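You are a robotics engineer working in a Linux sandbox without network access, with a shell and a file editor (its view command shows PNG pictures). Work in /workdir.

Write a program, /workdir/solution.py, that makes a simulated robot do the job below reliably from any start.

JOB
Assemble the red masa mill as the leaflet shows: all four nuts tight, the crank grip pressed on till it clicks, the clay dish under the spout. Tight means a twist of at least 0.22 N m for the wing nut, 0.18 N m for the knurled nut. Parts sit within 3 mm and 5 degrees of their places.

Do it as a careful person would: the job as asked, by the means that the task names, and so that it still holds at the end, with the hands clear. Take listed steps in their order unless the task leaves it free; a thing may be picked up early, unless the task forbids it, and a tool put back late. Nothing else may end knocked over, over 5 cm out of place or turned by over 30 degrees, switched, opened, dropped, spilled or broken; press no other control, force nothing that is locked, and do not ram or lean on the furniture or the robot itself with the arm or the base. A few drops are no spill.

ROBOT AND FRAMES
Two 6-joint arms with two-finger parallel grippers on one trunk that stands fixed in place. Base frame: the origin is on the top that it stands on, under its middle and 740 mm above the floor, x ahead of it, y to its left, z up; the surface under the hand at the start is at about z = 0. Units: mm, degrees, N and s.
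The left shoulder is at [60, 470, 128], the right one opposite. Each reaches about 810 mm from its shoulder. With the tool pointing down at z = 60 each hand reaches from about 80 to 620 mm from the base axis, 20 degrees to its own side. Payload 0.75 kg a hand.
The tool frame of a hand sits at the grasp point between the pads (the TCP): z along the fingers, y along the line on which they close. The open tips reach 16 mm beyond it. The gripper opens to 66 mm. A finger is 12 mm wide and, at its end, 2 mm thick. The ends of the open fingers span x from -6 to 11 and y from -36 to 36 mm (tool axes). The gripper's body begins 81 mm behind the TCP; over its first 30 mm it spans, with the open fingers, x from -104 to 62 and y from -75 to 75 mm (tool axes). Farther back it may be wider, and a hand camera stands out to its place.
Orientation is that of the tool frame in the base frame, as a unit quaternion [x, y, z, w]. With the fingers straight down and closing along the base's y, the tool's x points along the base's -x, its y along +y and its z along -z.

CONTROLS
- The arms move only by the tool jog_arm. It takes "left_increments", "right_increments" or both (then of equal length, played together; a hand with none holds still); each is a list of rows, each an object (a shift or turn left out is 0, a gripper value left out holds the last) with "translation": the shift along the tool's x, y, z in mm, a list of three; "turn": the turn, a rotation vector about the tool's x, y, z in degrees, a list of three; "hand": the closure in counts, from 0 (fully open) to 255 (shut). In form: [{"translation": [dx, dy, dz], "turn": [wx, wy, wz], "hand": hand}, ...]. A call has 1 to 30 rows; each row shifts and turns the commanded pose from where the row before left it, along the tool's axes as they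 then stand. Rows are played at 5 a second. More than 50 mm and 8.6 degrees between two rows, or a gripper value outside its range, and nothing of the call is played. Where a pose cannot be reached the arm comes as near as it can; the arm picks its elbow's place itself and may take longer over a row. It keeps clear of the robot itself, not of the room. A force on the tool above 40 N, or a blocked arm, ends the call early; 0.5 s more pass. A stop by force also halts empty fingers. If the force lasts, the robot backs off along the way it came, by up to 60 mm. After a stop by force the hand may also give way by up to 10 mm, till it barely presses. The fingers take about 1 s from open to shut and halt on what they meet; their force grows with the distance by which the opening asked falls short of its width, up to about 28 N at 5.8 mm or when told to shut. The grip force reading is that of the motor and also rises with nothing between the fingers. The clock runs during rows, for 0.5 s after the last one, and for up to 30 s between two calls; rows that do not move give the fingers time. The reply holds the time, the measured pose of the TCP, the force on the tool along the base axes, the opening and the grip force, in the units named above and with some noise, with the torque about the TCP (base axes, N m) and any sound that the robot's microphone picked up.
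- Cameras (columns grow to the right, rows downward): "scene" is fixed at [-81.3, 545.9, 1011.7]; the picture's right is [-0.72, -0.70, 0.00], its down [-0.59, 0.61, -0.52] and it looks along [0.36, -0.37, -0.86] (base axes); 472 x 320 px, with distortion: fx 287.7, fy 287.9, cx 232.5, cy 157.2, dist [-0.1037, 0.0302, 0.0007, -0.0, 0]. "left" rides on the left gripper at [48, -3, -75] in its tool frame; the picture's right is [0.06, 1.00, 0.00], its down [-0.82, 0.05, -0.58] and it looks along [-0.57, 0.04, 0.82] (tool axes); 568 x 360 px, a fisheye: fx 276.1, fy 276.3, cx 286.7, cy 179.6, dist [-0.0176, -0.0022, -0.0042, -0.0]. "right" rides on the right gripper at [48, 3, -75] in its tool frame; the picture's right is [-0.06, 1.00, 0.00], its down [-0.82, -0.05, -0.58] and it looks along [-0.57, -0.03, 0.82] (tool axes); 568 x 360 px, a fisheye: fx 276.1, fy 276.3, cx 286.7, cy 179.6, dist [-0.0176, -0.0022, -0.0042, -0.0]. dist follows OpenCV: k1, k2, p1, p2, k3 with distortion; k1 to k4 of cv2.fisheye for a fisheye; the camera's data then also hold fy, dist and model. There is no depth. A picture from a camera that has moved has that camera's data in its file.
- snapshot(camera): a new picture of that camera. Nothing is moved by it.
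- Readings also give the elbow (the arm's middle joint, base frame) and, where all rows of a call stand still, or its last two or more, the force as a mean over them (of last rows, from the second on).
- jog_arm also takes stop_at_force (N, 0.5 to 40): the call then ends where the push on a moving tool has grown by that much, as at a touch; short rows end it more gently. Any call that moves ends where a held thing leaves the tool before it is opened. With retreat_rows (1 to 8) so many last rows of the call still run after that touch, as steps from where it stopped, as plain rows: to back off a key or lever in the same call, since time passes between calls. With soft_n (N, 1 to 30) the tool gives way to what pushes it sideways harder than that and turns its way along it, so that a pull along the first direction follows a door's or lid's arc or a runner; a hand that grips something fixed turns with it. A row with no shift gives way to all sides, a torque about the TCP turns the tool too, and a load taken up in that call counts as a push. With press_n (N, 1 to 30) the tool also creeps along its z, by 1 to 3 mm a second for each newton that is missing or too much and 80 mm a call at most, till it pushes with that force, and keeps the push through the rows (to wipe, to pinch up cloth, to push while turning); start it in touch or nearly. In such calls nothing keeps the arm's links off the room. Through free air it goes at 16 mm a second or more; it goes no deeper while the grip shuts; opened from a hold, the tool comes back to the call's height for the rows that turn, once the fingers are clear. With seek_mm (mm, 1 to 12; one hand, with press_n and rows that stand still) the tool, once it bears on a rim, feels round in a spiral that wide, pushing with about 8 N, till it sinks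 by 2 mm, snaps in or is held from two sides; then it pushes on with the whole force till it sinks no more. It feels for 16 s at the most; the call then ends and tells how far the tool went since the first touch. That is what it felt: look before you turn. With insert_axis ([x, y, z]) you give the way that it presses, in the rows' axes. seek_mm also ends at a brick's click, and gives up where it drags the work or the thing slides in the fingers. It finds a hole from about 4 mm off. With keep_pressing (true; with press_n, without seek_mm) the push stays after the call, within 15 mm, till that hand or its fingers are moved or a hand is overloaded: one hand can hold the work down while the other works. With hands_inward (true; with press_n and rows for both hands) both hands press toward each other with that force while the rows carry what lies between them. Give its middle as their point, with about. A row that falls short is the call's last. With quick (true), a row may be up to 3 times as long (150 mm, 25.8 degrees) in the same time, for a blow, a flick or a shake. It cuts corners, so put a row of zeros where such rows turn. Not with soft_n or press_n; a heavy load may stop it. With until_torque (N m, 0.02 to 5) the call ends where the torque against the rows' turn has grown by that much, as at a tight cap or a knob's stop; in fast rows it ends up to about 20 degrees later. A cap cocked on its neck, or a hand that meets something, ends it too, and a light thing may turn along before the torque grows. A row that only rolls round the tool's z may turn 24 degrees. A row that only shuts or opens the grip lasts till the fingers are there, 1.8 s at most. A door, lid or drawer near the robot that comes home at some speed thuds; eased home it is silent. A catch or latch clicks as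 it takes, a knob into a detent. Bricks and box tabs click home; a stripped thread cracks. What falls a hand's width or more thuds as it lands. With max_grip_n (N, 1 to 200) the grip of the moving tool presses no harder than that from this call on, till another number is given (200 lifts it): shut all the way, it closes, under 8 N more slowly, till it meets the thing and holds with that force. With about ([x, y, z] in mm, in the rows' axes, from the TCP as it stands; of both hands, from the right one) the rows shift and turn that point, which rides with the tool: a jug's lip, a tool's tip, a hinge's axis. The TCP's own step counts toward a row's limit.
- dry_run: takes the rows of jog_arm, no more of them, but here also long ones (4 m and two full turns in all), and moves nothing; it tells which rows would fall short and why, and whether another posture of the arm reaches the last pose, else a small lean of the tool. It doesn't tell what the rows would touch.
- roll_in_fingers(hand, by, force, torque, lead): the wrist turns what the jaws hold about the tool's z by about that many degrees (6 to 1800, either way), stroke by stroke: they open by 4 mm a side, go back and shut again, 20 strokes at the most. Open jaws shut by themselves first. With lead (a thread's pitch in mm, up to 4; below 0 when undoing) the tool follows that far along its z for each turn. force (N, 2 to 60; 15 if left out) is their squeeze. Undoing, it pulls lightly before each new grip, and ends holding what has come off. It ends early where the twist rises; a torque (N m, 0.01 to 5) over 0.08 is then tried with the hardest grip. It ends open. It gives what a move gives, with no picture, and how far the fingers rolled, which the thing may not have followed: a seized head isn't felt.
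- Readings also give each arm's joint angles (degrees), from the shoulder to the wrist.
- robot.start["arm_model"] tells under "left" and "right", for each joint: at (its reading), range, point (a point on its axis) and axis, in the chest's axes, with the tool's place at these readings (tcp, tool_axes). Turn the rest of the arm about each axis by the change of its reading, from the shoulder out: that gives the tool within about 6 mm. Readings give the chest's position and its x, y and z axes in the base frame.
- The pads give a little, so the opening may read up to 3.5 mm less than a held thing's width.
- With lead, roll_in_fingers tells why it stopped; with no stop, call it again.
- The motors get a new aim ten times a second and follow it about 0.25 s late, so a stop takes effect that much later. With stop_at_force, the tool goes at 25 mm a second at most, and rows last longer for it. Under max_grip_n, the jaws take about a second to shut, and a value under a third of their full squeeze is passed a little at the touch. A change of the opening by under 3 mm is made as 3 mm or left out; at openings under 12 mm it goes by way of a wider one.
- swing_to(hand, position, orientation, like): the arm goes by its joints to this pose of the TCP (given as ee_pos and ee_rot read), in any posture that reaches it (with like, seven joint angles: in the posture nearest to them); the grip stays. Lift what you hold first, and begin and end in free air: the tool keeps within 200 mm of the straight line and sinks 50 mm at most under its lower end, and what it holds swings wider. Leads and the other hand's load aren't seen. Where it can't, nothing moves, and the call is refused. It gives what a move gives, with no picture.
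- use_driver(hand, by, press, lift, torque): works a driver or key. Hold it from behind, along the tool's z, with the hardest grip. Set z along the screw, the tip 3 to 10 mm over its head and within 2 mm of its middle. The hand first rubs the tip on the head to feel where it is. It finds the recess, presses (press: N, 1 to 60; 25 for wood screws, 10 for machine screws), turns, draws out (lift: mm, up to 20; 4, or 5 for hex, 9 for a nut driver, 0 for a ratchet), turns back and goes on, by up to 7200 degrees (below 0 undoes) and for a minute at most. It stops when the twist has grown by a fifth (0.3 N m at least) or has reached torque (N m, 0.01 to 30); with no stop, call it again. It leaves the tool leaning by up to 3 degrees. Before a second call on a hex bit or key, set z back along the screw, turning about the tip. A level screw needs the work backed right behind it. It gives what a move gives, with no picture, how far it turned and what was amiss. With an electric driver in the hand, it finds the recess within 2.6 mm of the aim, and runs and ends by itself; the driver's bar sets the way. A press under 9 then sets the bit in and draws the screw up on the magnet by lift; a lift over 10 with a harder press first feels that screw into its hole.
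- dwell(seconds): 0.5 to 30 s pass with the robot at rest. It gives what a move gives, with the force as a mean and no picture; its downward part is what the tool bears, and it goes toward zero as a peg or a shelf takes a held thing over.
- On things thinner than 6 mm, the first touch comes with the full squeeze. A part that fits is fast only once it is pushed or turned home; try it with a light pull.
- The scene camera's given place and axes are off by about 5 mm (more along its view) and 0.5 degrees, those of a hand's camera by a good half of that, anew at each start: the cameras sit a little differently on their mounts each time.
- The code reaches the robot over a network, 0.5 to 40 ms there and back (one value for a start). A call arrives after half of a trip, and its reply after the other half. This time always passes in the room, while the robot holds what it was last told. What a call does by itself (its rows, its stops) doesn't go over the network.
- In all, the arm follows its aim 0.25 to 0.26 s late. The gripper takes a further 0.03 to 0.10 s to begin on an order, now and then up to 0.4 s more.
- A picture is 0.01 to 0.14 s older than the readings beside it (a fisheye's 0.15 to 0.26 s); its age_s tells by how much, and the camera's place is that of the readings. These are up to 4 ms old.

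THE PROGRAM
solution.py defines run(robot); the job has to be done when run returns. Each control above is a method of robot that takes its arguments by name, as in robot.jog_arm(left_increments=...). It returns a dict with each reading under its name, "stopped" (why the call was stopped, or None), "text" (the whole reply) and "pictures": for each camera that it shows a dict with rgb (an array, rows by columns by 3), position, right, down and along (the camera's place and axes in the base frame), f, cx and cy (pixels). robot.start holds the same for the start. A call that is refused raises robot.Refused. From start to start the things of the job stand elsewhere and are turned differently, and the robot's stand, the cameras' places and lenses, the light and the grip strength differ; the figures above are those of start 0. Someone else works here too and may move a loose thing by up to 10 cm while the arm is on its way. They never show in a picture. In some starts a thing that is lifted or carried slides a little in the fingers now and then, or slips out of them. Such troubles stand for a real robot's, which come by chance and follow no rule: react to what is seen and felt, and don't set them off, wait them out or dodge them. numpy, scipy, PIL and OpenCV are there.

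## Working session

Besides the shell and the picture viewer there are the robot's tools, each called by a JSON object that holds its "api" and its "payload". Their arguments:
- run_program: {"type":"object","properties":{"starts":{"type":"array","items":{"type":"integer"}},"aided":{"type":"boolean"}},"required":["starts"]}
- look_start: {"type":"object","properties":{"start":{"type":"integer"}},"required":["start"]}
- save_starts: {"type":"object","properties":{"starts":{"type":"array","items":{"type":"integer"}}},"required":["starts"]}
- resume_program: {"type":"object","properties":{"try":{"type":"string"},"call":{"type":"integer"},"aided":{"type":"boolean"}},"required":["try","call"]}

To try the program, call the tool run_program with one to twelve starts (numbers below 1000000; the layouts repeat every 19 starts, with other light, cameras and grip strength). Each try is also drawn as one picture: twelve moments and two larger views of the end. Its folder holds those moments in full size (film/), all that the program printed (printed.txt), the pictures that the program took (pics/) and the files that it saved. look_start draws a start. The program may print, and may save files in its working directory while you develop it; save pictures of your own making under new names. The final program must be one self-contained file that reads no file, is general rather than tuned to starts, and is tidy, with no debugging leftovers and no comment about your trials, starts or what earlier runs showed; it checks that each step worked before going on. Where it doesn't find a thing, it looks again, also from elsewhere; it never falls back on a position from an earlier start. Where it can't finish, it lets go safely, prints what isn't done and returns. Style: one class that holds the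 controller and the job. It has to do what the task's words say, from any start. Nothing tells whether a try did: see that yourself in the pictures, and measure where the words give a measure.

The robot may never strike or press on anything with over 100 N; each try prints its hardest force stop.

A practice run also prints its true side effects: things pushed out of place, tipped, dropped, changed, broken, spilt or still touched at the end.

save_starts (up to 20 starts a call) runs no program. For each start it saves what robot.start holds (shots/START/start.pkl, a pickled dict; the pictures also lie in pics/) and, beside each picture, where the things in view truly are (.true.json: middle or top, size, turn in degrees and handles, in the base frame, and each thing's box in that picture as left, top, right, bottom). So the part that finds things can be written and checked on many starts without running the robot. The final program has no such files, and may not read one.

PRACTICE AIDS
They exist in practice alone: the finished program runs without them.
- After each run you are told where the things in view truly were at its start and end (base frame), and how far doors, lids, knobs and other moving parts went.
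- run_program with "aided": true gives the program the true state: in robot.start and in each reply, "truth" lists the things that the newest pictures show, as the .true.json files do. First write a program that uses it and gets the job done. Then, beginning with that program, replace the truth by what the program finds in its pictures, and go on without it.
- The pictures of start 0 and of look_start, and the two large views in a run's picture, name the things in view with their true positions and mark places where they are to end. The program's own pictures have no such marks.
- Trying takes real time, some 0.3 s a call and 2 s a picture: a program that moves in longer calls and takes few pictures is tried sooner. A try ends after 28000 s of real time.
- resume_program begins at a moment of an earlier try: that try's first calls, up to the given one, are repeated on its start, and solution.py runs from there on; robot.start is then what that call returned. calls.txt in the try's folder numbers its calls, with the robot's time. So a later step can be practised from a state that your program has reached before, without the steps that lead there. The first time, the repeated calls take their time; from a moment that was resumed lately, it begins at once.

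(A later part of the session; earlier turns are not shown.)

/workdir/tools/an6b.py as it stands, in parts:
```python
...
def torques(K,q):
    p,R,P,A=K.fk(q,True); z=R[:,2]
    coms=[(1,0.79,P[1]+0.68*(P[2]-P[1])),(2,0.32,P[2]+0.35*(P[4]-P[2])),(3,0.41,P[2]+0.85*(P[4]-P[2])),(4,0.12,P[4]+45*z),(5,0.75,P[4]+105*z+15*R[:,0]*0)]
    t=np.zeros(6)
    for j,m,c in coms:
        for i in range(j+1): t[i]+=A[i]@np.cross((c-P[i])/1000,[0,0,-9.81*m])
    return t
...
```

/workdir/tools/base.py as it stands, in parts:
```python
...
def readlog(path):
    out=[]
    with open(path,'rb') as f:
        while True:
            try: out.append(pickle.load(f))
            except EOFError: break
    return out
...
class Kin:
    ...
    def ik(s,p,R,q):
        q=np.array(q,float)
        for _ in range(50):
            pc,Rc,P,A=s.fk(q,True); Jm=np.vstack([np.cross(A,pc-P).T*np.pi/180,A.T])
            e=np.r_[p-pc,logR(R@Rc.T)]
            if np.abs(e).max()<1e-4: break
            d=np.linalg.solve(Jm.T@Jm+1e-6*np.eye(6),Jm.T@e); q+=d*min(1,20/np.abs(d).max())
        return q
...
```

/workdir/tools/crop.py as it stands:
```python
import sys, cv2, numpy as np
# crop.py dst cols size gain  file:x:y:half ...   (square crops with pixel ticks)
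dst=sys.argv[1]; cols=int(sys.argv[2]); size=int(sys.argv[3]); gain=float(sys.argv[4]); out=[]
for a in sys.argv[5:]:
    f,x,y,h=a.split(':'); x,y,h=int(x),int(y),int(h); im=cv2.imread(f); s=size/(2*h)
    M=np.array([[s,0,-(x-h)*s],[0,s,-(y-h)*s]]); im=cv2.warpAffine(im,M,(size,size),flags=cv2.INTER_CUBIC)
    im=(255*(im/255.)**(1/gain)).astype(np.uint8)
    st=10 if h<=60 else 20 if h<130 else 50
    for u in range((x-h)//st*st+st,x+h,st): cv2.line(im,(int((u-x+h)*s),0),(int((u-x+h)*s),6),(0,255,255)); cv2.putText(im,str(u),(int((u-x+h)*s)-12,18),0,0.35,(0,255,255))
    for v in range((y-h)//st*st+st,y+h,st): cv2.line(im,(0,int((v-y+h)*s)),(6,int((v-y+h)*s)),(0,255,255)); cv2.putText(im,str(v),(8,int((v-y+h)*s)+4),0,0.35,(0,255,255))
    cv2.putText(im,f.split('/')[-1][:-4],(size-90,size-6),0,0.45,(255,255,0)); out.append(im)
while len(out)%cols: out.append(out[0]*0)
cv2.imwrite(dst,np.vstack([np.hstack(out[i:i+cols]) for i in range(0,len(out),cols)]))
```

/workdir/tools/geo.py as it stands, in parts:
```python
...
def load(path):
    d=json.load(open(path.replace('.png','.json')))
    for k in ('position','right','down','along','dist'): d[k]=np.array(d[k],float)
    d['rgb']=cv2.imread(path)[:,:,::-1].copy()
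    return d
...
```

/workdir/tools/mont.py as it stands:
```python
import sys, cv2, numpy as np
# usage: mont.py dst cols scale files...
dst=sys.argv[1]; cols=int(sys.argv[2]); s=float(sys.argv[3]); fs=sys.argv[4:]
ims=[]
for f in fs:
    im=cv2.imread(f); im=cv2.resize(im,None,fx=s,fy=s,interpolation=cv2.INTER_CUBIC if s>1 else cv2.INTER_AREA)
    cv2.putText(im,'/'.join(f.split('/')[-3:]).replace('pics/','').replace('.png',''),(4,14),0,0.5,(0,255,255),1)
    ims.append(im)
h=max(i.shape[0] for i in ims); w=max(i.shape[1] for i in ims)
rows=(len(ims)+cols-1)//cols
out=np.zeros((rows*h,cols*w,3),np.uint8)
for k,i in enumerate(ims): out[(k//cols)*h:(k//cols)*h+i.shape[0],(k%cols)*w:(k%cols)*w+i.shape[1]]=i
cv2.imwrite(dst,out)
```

{"api": "run_program", "payload": {"starts": [4,15], "aided": true}}

```text
start 4: the program ran to its end; ended at 398 s after 414 calls; force stops 0; side effects: none; picture: runs/007_start4/film.png
truly, at the start (base frame, mm): bronze bush middle [342.0, -54.0, 11.0], turned -79.0 degrees; mill spindle middle [166.0, -300.0, 98.0], turned -64.0 degrees; masa wiper middle [247.0, 170.0, 9.0], turned -13.0 degrees; grinding plate middle [284.0, 328.0, 12.0], turned -93.0 degrees; corn hopper middle [456.0, 579.0, 35.0], turned -81.0 degrees; feed worm middle [304.0, -121.0, 17.0], turned -96.0 degrees; ring gasket middle [243.0, 505.0, 16.0], turned -89.0 degrees; upper plate middle [452.0, 352.0, 15.0], turned -90.0 degrees; bearing bridge middle [616.0, -201.0, 7.0], turned -98.0 degrees; nylon bush middle [363.0, -104.0, 12.0], turned -92.0 degrees; mill crank middle [490.0, -90.0, 15.0], turned -96.0 degrees; crank washer middle [144.0, -256.0, 39.0], turned -64.0 degrees; clay dish middle [340.0, -288.0, 19.0], turned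 -94.0 degrees; wing nut middle [187.0, -24.0, 10.0], turned -51.0 degrees; wing nut middle [130.0, -29.0, 10.0], turned -34.0 degrees; wing nut middle [226.0, -111.0, 10.0], turned -18.0 degrees
truly, at the end (base frame, mm): bronze bush middle [342.0, -54.0, 11.0], turned -79.0 degrees; mill spindle middle [166.0, -300.0, 98.0], turned -64.0 degrees; masa wiper middle [247.0, 170.0, 9.0], turned -13.0 degrees; grinding plate middle [284.0, 328.0, 12.0], turned -93.0 degrees; corn hopper middle [456.0, 579.0, 35.0], turned -81.0 degrees; feed worm middle [304.0, -121.0, 17.0], turned -96.0 degrees; ring gasket middle [243.0, 505.0, 16.0], turned -89.0 degrees; upper plate middle [452.0, 352.0, 15.0], turned -90.0 degrees; bearing bridge middle [616.0, -201.0, 7.0], turned -98.0 degrees; nylon bush middle [363.0, -104.0, 12.0], turned -92.0 degrees; mill crank middle [490.0, -90.0, 15.0], turned -96.0 degrees; crank washer middle [144.0, -256.0, 39.0], turned -64.0 degrees; clay dish middle [340.0, -288.0, 19.0], turned -94.0 degrees; wing nut middle [187.0, -24.0, 10.0], turned -51.0 degrees; wing nut middle [130.0, -29.0, 10.0], turned -34.0 degrees; wing nut middle [226.0, -111.0, 10.0], turned -18.0 degrees
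{'stopped': None, 'text': 'every row is in reach', 'every row is in reach': ''}
{'stopped': None, 'text': "left hand would fall short: row 2, 3 (row 2: the arm would meet the robot's body; short by 44.0 mm and 0.0 degrees; no clear posture reaches the last pose from here)", 'left hand would fall short': "row 2, 3 (row 2: the arm would meet the robot's body; short by 44.0 mm and 0.0 degrees; no clear posture reaches the last pose from here)"}
time_s: 397.7
left_ee_pos: [298.7, 300.6, 295.6]
left_ee_rot: [0.003, 1.0, 0.002, -0.003]
left_force: [-1.3, 2.4, -1.9]
left_wrist_torque: [-0.06, -0.05, -0.02]
left_width: 66.1
left_grasp_force: 0.0
left_joint angles: [35.3, -11.1, 0.0, 89.3, 0.1, 102.3, 35.0]
left_elbow: [60.0, 470.1, 434.0]
right

start 15: the program ran to its end; ended at 392 s after 414 calls; force stops 0; side effects: none; picture: runs/007_start15/film.png
truly, at the start (base frame, mm): bronze bush middle [302.0, -47.0, 11.0], turned -94.0 degrees; mill spindle middle [146.0, -285.0, 98.0], turned -108.0 degrees; masa wiper middle [262.0, 131.0, 9.0], turned -42.0 degrees; grinding plate middle [260.0, 313.0, 12.0], turned -84.0 degrees; corn hopper middle [442.0, 556.0, 35.0], turned -106.0 degrees; feed worm middle [302.0, -121.0, 17.0], turned -79.0 degrees; ring gasket middle [247.0, 478.0, 16.0], turned -104.0 degrees; upper plate middle [448.0, 337.0, 15.0], turned -92.0 degrees; bearing bridge middle [498.0, -251.0, 7.0], turned -96.0 degrees; nylon bush middle [221.0, -92.0, 12.0], turned -119.0 degrees; mill crank middle [425.0, -172.0, 15.0], turned -96.0 degrees; crank washer middle [161.0, -237.0, 39.0], turned -108.0 degrees; clay dish middle [392.0, -329.0, 19.0], turned -86.0 degrees; wing nut middle [196.0, 11.0, 10.0], turned -36.0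 degrees; wing nut middle [161.0, -57.0, 10.0], turned 17.0 degrees; wing nut middle [233.0, -45.0, 10.0], turned -11.0 degrees
truly, at the end (base frame, mm): bronze bush middle [302.0, -47.0, 11.0], turned -94.0 degrees; mill spindle middle [146.0, -285.0, 98.0], turned -108.0 degrees; masa wiper middle [262.0, 131.0, 9.0], turned -42.0 degrees; grinding plate middle [260.0, 313.0, 12.0], turned -84.0 degrees; corn hopper middle [442.0, 556.0, 35.0], turned -106.0 degrees; feed worm middle [302.0, -121.0, 17.0], turned -79.0 degrees; ring gasket middle [247.0, 478.0, 16.0], turned -104.0 degrees; upper plate middle [448.0, 337.0, 15.0], turned -92.0 degrees; bearing bridge middle [498.0, -251.0, 7.0], turned -96.0 degrees; nylon bush middle [221.0, -92.0, 12.0], turned -119.0 degrees; mill crank middle [425.0, -172.0, 15.0], turned -96.0 degrees; crank washer middle [161.0, -237.0, 39.0], turned -108.0 degrees; clay dish middle [392.0, -329.0, 19.0], turned -86.0 degrees; wing nut middle [196.0, 11.0, 10.0], turned -36.0 degrees; wing nut middle [161.0, -57.0, 10.0], turned 17.0 degrees; wing nut middle [233.0, -45.0, 10.0], turned -11.0 degrees
{'stopped': None, 'text': 'every row is in reach', 'every row is in reach': ''}
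{'stopped': None, 'text': "left hand would fall short: row 1, 2, 3 (row 1: the arm would meet the robot's body; short by 6.0 mm and 0.0 degrees; no clear posture reaches the last pose from here)", 'left hand would fall short': "row 1, 2, 3 (row 1: the arm would meet the robot's body; short by 6.0 mm and 0.0 degrees; no clear posture reaches the last pose from here)"}
time_s: 391.6
left_ee_pos: [298.4, 299.8, 295.5]
left_ee_rot: [0.005, 1.0, 0.003, -0.005]
left_force: [-3.3, 1.6, -2.6]
left_wrist_torque: [-0.06, -0.08, 0.01]
left_width: 66.0
left_grasp_force: 0.2
left_joint angles: [35.4, -10.9, 0.0, 89.1, 0.1, 102.5, 34.8]
left_elbow: [60.9, 469.1, 433.9]
right_
```

```bash
cd /workdir && cat > tools/an7.py <<'EOF'
exec(open('/workdir/tools/an6b.py').read().split("if __name__")[0])
from base import readlog
for run in ('007_start4','007_start15'):
    L=readlog(f'/workdir/runs/{run}/log.pkl'); K=Kin(L[0][2],'left'); S=pickle.load(open(f'/workdir/runs/{run}/steps.pkl','rb'))
    E=np.array([K.ik(p,R,q)-q for j,q,(p,R),t in S]); js=np.array([s[0] for s in S]); n=len(S)//2
    for half in (0,1):
        sl=slice(half*n,half*n+n); e=E[sl]; jj=js[sl]; print(run,'posture',S[half*n][1].round(0),'g',torques(K,S[half*n][1]))
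        for j in range(6): print(' j',j,' '.join('%5.2f'%x for x in e[jj==j,j]))
        if run=='007_start4' or half==0:
            for j in range(6): print(' big',j,' '.join('%5.2f'%x for x in e[jj==10+j,j]))
EOF
python tools/an7.py
```

```text
007_start4 posture [48.  7. 82. -1. 81.  3.] g [0.   6.1  4.06 0.01 0.14 0.  ]
 j 0  0.01 -0.04 -0.07 -0.22 -0.35 -0.26 -0.10 -0.01 -0.02 -0.06  0.13  0.16  0.12  0.16  0.07  0.16  0.11  0.20  0.03 -0.06 -0.00  0.09 -0.07 -0.21
 j 1  0.61  0.31  0.15 -0.04 -0.20 -0.40 -0.30 -0.03  0.19  0.33  0.54  0.70  0.94  1.08  1.28  1.44  1.47  1.58  1.38  1.11  0.89  0.69  0.41  0.21
 j 2 -0.28 -0.57 -0.34 -0.52 -0.22 -0.27 -0.03  0.25  0.07 -0.04  0.05 -0.04  0.13 -0.09  0.07  0.02  0.21 -0.20 -0.22 -0.36 -0.60 -0.35 -0.58 -0.13
 j 3 -0.21 -0.52  0.02 -0.28  0.09 -0.21  0.09  0.17  0.44  0.36  0.68  0.04  0.34  0.56 -0.03  0.27  0.46  0.21 -0.10 -0.03 -0.08 -0.08 -0.38  0.16
 j 4 -0.43 -0.18 -0.05 -0.33 -0.07 -0.35 -0.05  0.19  0.28  0.59  0.46  0.48  0.61  0.36  0.41  0.34  0.31  0.62  0.21 -0.14 -0.39 -0.29 -0.41 -0.43
 j 5 -0.16 -0.46 -0.43 -0.35 -0.41 -0.33 -0.03  0.17  0.12  0.28  0.55  0.60  0.15  0.45  0.21  0.12  0.19  0.49  0.21 -0.09 -0.17 -0.48 -0.51 -0.46
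 big 0 -0.50 -0.37 -0.36 -0.35 -0.34 -0.07 -0.13 -0.16 -0.20 -0.21
 big 1 -0.36 -0.24 -0.23 -0.21 -0.18  1.69  1.67  1.65  1.63  1.57
 big 2 -0.44 -0.37 -0.32 -0.15 -0.13  0.36  0.11 -0.02 -0.03  0.01
 big 3 -0.32 -0.33 -0.34 -0.34 -0.40  0.57  0.30  0.30  0.30  0.30
 big 4 -0.11 -0.09 -0.06 -0.04  0.02  0.41  0.24  0.24  0.25  0.25
 big 5 -0.32 -0.32 -0.31 -0.32 -0.32  0.12 -0.21 -0.07 -0.09 -0.10
007_start4 posture [ 37. -16. 129.  -0.  68.  -8.] g [ 0.    3.04  3.63  0.    0.   -0.  ]
 j 0 -0.08 -0.25 -0.38 -0.48 -0.42 -0.42 -0.28 -0.13 -0.11 -0.14 -0.18 -0.18 -0.18 -0.16 -0.16 -0.15  0.01  0.16 -0.03 -0.18 -0.33 -0.54 -0.67 -0.37
 j 1 -0.07 -0.27 -0.47 -0.53 -0.72 -0.78 -0.58 -0.37 -0.20  0.02  0.20  0.40  0.57  0.75  0.68  0.78  0.67  0.36  0.16 -0.06 -0.26 -0.46 -0.61 -0.51
 j 2 -0.20 -0.26 -0.24 -0.33 -0.32 -0.29 -0.01  0.24  0.24  0.47  0.77  0.60  0.66  0.50  0.46  0.61  0.61  0.73  0.38  0.12 -0.02 -0.20 -0.12 -0.18
 j 3 -0.12 -0.00 -0.03 -0.06  0.12  0.09  0.39  0.45  0.12  0.42  0.57  0.15  0.42  0.21  0.51  0.18  0.48  0.15 -0.15  0.18 -0.12  0.24 -0.06  0.27
 j 4 -0.53 -0.39 -0.16 -0.34 -0.09 -0.36 -0.06  0.25  0.05  0.35  0.26  0.07  0.37  0.13  0.43  0.23  0.02  0.30  0.00 -0.21 -0.16 -0.46 -0.49 -0.68
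 j 5 -0.60 -0.30 -0.34 -0.64 -0.58 -0.52 -0.22  0.08  0.02  0.08 -0.11 -0.28  0.02  0.06 -0.15 -0.38 -0.08 -0.04 -0.35 -0.40 -0.70 -0.57 -0.55 -0.55
 big 0 -0.30 -0.22 -0.20 -0.20 -0.20  0.11 -0.00 -0.02 -0.02 -0.03
 big 1 -0.93 -0.80 -0.79 -0.79 -0.77  0.77  0.29  0.27  0.27  0.24
 big 2 -0.32 -0.03  0.03  0.06  0.09  0.47  0.40  0.40  0.35  0.30
 big 3  0.30  0.30  0.39  0.39  0.39  0.30  0.18  0.18  0.18  0.15
 big 4 -0.19 -0.04  0.00 -0.08 -0.08  0.43  0.29  0.31  0.21  0.18
 big 5 -0.50 -0.50 -0.59 -0.42 -0.42  0.07  0.09  0.09  0.08  0.06
007_start15 posture [48.  7. 82. -1. 81.  3.] g [ 0.    6.1   4.06  0.01  0.14 -0.  ]
 j 0  0.01 -0.12 -0.29 -0.36 -0.22 -0.22 -0.07  0.08  0.03  0.16  0.12  0.15 -0.08  0.05  0.09  0.04  0.11  0.05 -0.12 -0.26 -0.25 -0.34 -0.24 -0.16
 j 1  0.44  0.24  0.04 -0.16 -0.35 -0.55 -0.39 -0.13  0.07  0.24  0.44  0.65  0.84  0.98  1.21  1.39  1.52  1.20  0.99  0.71  0.57  0.36  0.14 -0.06
 j 2 -0.29 -0.39 -0.31 -0.50 -0.35 -0.50 -0.32 -0.03  0.16  0.24  0.15  0.16  0.08  0.14  0.32  0.46  0.54  0.50  0.17 -0.03 -0.21 -0.28 -0.55 -0.50
 j 3  0.11  0.17  0.30 -0.00 -0.06  0.02  0.25  0.57  0.35  0.29  0.59  0.55  0.33  0.63  0.41  0.35  0.65  0.54  0.13  0.18 -0.12 -0.00  0.06  0.02
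 j 4 -0.19 -0.16 -0.46 -0.31 -0.42 -0.36  0.22  0.36  0.52  0.35  0.53  0.14  0.43  0.56  0.23  0.23  0.59  0.06 -0.27 -0.14 -0.34 -0.28 -0.01 -0.33
 j 5 -0.29 -0.59 -0.33 -0.25 -0.22 -0.16  0.17  0.12  0.09  0.06  0.19  0.11  0.33  0.06  0.36  0.25  0.34  0.21 -0.07 -0.37 -0.28 -0.47 -0.78 -0.24
 big 0 -0.28 -0.17 -0.17 -0.16 -0.15  0.20  0.17  0.16  0.15  0.14
 big 1 -0.93 -0.79 -0.80 -0.78 -0.69  1.55  1.36  1.34  1.24  1.22
 big 2 -0.86 -0.53 -0.44 -0.40 -0.47  0.46 -0.00  0.03 -0.01  0.03
 big 3  0.02  0.13  0.19  0.19  0.18  0.67  0.52  0.52  0.52  0.52
 big 4 -0.19 -0.19 -0.18 -0.16 -0.15  0.50  0.53  0.33  0.35  0.37
 big 5 -0.43 -0.43 -0.27 -0.27 -0.27  0.12 -0.05 -0.05 -0.03 -0.01
007_start15 posture [ 37. -16. 129.  -0.  68.  -8.] g [ 0.    3.05  3.63 -0.    0.    0.  ]
 j 0 -0.56 -0.63 -0.68 -0.82 -0.93 -0.66 -0.51 -0.35 -0.26 -0.17  0.01  0.07  0.01 -0.07  0.02 -0.16 -0.09 -0.13 -0.37 -0.41 -0.38 -0.57 -0.69 -0.54
 j 1  0.03 -0.19 -0.39 -0.57 -0.79 -0.64 -0.43 -0.23 -0.02  0.18  0.38  0.52  0.69  0.58  0.76  0.53  0.71  0.49  0.26  0.05 -0.16 -0.35 -0.57 -0.77
 j 2 -0.14 -0.14 -0.26 -0.22 -0.16 -0.29  0.01  0.23  0.42  0.66  0.60  0.46  0.55  0.61  0.62  0.77  0.74  0.55  0.25  0.02 -0.15 -0.17 -0.13 -0.33
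 j 3  0.27  0.39  0.09  0.18  0.39  0.09  0.42  0.45  0.75  0.54  0.48  0.51  0.45  0.75  0.66  0.60  0.60  0.57  0.24  0.45  0.15  0.39  0.09  0.15
 j 4 -0.20 -0.52 -0.47 -0.33 -0.52 -0.46 -0.16  0.22  0.52  0.19  0.49  0.14  0.46  0.17  0.23  0.06  0.23 -0.06 -0.28 -0.20 -0.52 -0.32 -0.24 -0.55
 j 5 -0.79 -1.02 -1.00 -1.16 -0.83 -0.96 -0.56 -0.25 -0.41 -0.31 -0.52 -0.48 -0.18 -0.24 -0.30 -0.24 -0.21 -0.43 -0.71 -0.78 -1.09 -1.13 -1.12 -1.44
```

```bash
cd /workdir && cat runs/006_start4/pics/003_left.json; cat > tools/an7.py <<'EOF'
exec(open('/workdir/tools/an6b.py').read().split("if __name__")[0])
from base import readlog
for run in ('007_start4','007_start15'):
    L=readlog(f'/workdir/runs/{run}/log.pkl'); K=Kin(L[0][2],'left'); S=pickle.load(open(f'/workdir/runs/{run}/steps.pkl','rb'))
    Q=np.array([K.ik(p,R,q) for j,q,(p,R),t in S]); C=np.array([s[1] for s in S]); js=np.array([s[0] for s in S]); n=len(S)//2
    for half in (0,1):
        sl=slice(half*n,half*n+n); e=Q[sl]-C[half*n]; jj=js[sl]; print(run)
        for j in range(6): print(' j',j,' '.join('%5.2f'%x for x in e[jj==j,j]))
    print('all joints during j0,j1 test'); 
    for j in range(6): print(' j',j,' '.join('%5.2f'%x for x in (Q-C)[n:n+144:5,j]))
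EOF
python tools/an7.py
```

```text
{"position": [326.4, 216.0, 349.2], "right": [0.7968, 0.5957, -0.1016], "down": [0.5191, -0.5886, 0.6197], "along": [0.3094, -0.5465, -0.7782], "f": 276.1, "cx": 286.7, "cy": 179.6, "fy": 276.3, "dist": [-0.0176, -0.0022, -0.0042, -0.0], "model": "fisheye", "age_s": 0.23}007_start4
 j 0  0.01  0.11  0.23  0.23  0.25  0.49  0.50  0.44  0.28  0.09  0.13  0.01 -0.18 -0.29 -0.53 -0.59 -0.79 -0.85 -0.87 -0.81 -0.60 -0.36 -0.37 -0.36
 j 1  0.81  0.71  0.75  0.76  0.80  0.80  0.70  0.77  0.79  0.73  0.74  0.70  0.74  0.68  0.68  0.64  0.47  0.38  0.38  0.31  0.29  0.29  0.21  0.21
 j 2 -0.03 -0.07  0.41  0.48  1.03  1.23  1.22  1.25  0.82  0.46  0.30 -0.04 -0.12 -0.59 -0.68 -0.98 -1.04 -1.70 -1.47 -1.36 -1.35 -0.85 -0.83 -0.13
 j 3  0.09  0.08  0.92  0.92  1.59  1.59  1.59  1.37  1.34  0.96  0.98  0.04  0.04 -0.04 -0.93 -0.93 -1.04 -1.59 -1.60 -1.23 -0.98 -0.68 -0.68  0.16
 j 4 -0.13  0.42  0.85  0.87  1.43  1.45  1.45  1.39  1.18  1.19  0.76  0.48  0.31 -0.24 -0.49 -0.86 -1.19 -1.18 -1.29 -1.34 -1.29 -0.89 -0.71 -0.43
 j 5  0.14  0.14  0.47  0.85  1.09  1.47  1.47  1.37  1.02  0.88  0.85  0.60 -0.15 -0.15 -0.69 -1.08 -1.31 -1.31 -1.29 -1.29 -1.07 -1.08 -0.81 -0.46
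007_start4
 j 0 -0.08 -0.10 -0.08 -0.03  0.18  0.33  0.32  0.32  0.19  0.01 -0.18 -0.33 -0.48 -0.61 -0.76 -0.90 -0.89 -0.89 -0.93 -0.93 -0.93 -0.99 -0.97 -0.52
 j 1  0.13  0.13  0.13  0.27  0.28  0.42  0.42  0.43  0.40  0.42  0.40  0.40  0.37  0.35  0.08 -0.02 -0.33 -0.84 -0.84 -0.86 -0.86 -0.86 -0.81 -0.51
 j 2  0.05  0.24  0.51  0.67  0.93  1.21  1.24  1.24  0.99  0.97  1.02  0.60  0.41 -0.00 -0.29 -0.39 -0.64 -0.77 -0.87 -0.88 -0.77 -0.70 -0.37 -0.18
 j 3  0.18  0.60  0.87  1.14  1.62  1.89  1.89  1.65  1.02  1.02  0.87  0.15  0.12 -0.39 -0.39 -1.02 -1.02 -1.65 -1.65 -1.02 -1.02 -0.36 -0.36  0.27
 j 4 -0.23  0.21  0.74  0.86  1.41  1.44  1.44  1.45  0.95  0.95  0.56  0.07  0.07 -0.47 -0.47 -0.97 -1.48 -1.50 -1.50 -1.41 -1.06 -1.06 -0.79 -0.68
 j 5 -0.30  0.30  0.56  0.56  0.92  1.28  1.28  1.28  0.92  0.68  0.19 -0.28 -0.28 -0.54 -1.05 -1.58 -1.58 -1.84 -1.85 -1.60 -1.60 -1.17 -0.85 -0.55
all joints during j0,j1 test
 j 0 -0.08 -0.42 -0.18 -0.15 -0.33 -0.33 -0.27 -0.15 -0.22 -0.21 -0.26 -0.22 -0.23 -0.31 -0.19 -0.21 -0.18 -0.27 -0.15 -0.26 -0.26 -0.30 -0.28 -0.25 -0.16 -0.09 -0.10 -0.12 -0.14
 j 1  0.52  0.41  0.38  0.33  0.23 -0.27 -0.58  0.40  0.67 -0.46 -0.47 -0.50 -0.46 -0.47 -0.38 -0.35 -0.39 -0.46 -0.45 -0.41 -0.41 -0.42 -0.40 -0.36 -0.46 -0.44 -0.46 -0.45 -0.47
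 j 2 -0.13 -0.06 -0.03  0.05  0.10  0.13  0.10  0.06  0.03  0.06 -0.24  0.24  0.66  0.73 -0.12 -0.05  0.11  0.13  0.20  0.20  0.11  0.12  0.10  0.14  0.37  0.29  0.31  0.28  0.30
 j 3  0.33  0.30  0.30  0.30  0.27  0.24  0.21  0.21  0.27  0.27  0.24  0.30  0.30  0.36  0.24 -0.06  0.12  0.21 -0.15  0.27  0.30  0.30  0.30  0.45  0.30  0.11  0.12  0.12  0.12
 j 4 -0.10 -0.19 -0.18 -0.22 -0.28 -0.32 -0.21 -0.15 -0.12 -0.08 -0.09 -0.10 -0.26 -0.25 -0.25 -0.10 -0.19 -0.17 -0.18 -0.21 -0.09  0.35  0.43 -0.21 -0.69 -0.36 -0.35 -0.33 -0.33
 j 5 -0.19 -0.28 -0.69 -0.53 -0.55 -0.45 -0.37 -0.26 -0.46 -0.34 -0.38 -0.37 -0.52 -0.62 -0.31 -0.31 -0.12 -0.30 -0.18 -0.65 -0.29 -0.44 -0.42 -0.50 -0.60 -0.52 -0.11 -0.38 -0.70
007_start15
 j 0  0.01  0.03  0.01  0.09  0.38  0.53  0.53  0.53  0.33  0.31  0.12 -0.00 -0.38 -0.40 -0.51 -0.71 -0.79 -1.00 -1.02 -1.01 -0.85 -0.79 -0.54 -0.31
 j 1  0.64  0.64  0.64  0.64  0.65  0.65  0.61  0.67  0.67  0.64  0.64  0.65  0.64  0.58  0.61  0.59  0.52  0.00 -0.01 -0.09 -0.03 -0.04 -0.06 -0.06
 j 2 -0.04  0.11  0.44  0.50  0.90  1.00  0.93  0.97  0.91  0.74  0.40  0.16 -0.17 -0.36 -0.43 -0.54 -0.71 -1.00 -1.08 -1.03 -0.96 -0.78 -0.80 -0.50
 j 3  0.41  0.77  1.20  1.20  1.44  1.82  1.75  1.77  1.25  0.89  0.89  0.55  0.03  0.03 -0.49 -0.85 -0.85 -1.26 -1.37 -1.02 -1.02 -0.60 -0.24  0.02
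 j 4  0.11  0.44  0.44  0.89  1.08  1.44  1.72  1.56  1.42  0.95  0.83  0.14  0.13 -0.04 -0.67 -0.97 -0.91 -1.74 -1.77 -1.34 -1.24 -0.88 -0.31 -0.33
 j 5  0.01  0.01  0.57  0.95  1.28  1.64  1.67  1.32  0.99  0.66  0.49  0.11  0.03 -0.54 -0.54 -0.95 -1.16 -1.59 -1.57 -1.57 -1.18 -1.07 -1.08 -0.24
007_start15
 j 0 -0.56 -0.48 -0.38 -0.37 -0.33  0.09  0.09  0.10  0.04 -0.02  0.01 -0.08 -0.29 -0.52 -0.58 -0.91 -0.99 -1.18 -1.27 -1.16 -0.98 -1.02 -0.99 -0.69
 j 1  0.23  0.21  0.21  0.23  0.21  0.56  0.57  0.57  0.58  0.58  0.58  0.52  0.49  0.18  0.16 -0.27 -0.29 -0.71 -0.74 -0.75 -0.76 -0.75 -0.77 -0.77
 j 2  0.11  0.36  0.49  0.78  1.09  1.21  1.26  1.23  1.17  1.16  0.85  0.46  0.30  0.11 -0.13 -0.23 -0.51 -0.95 -1.00 -0.98 -0.90 -0.67 -0.38 -0.33
 j 3  0.57  0.99  0.99  1.38  1.89  1.89  1.92  1.65  1.65  1.14  0.78  0.51  0.15  0.15 -0.24 -0.60 -0.90 -1.23 -1.26 -0.75 -0.75 -0.21 -0.21  0.15
 j 4  0.10  0.08  0.43  0.87  0.98  1.34  1.34  1.42  1.42  0.79  0.79  0.14  0.16 -0.43 -0.67 -1.14 -1.27 -1.86 -1.78 -1.40 -1.42 -0.92 -0.54 -0.55
 j 5 -0.49 -0.42 -0.10  0.04  0.67  0.84  0.94  0.95  0.49  0.29 -0.22 -0.48 -0.48 -0.84 -1.20 -1.44 -1.71 -2.23 -2.21 -1.98 -1.99 -1.73 -1.42 -1.44
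all joints during j0,j1 test
 j 0 -0.56 -0.66  0.01 -0.16 -0.38 -0.53 -0.43 -0.29 -0.28 -0.36 -0.28 -0.37 -0.22 -0.31 -0.37 -0.11 -0.25 -0.28 -0.30 -0.23 -0.21 -0.31 -0.32 -0.16 -0.30 -0.41 -0.36 -0.35 -0.37
 j 1  0.60  0.50  0.47  0.36  0.25 -0.19 -0.43  0.52  0.71 -0.35 -0.61 -0.57 -0.54 -0.53 -0.51 -0.50 -0.54 -0.50 -0.52 -0.49 -0.48 -0.45 -0.47 -0.47 -0.57 -0.60 -0.50 -0.50 -0.43
 j 2 -0.27 -0.12 -0.15 -0.01  0.08  0.12 -0.04 -0.01  0.06  0.08 -0.26  0.23  0.55  0.55 -0.13  0.03  0.15  0.12  0.19  0.11  0.16  0.16  0.20  0.23  0.32  0.39  0.29  0.24  0.16
 j 3  0.51  0.51  0.36  0.45  0.42  0.54  0.51  0.39  0.45  0.57  0.48  0.54  0.45  0.51  0.51  0.18  0.75  0.75  0.24  0.15  0.18  0.39  0.51  0.45  0.42  0.56  0.51  0.51  0.54
 j 4  0.15  0.09  0.07 -0.09 -0.19 -0.22 -0.06 -0.01  0.01 -0.05  0.01 -0.08  0.02  0.06 -0.05 -0.08 -0.11 -0.01 -0.08 -0.01 -0.52  0.19  0.23 -0.20 -0.57 -0.52 -0.26 -0.21 -0.09
 j 5 -0.63 -0.60 -0.16 -0.49 -0.29 -0.66 -0.55 -0.36 -0.47 -0.60 -0.49 -0.61 -0.68 -0.67 -0.73 -0.55 -0.53 -0.47 -0.37 -0.46 -0.45 -0.63 -0.54 -0.40 -0.79 -0.96 -0.52 -0.24 -1.09
```

```bash
cd /workdir && ls runs/006_start4/pics/*left.png | tail -8 | xargs -n1 basename | tr '\n' ' '; F=$(ls runs/006_start4/pics/*left.png | tail -7); set -- $F; python tools/crop.py v/a.png 2 900 1.8 $1:284:200:200 $3:284:200:200 $6:284:200:200 $6:290:140:50; python tools/mont.py v/b.png 2 1.5 runs/004_start4/pics/{005,007,010,013}_left.png
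```

```text
148_left.png 158_left.png 161_left.png 163_left.png 165_left.png 167_left.png 170_left.png 172_left.png 
```

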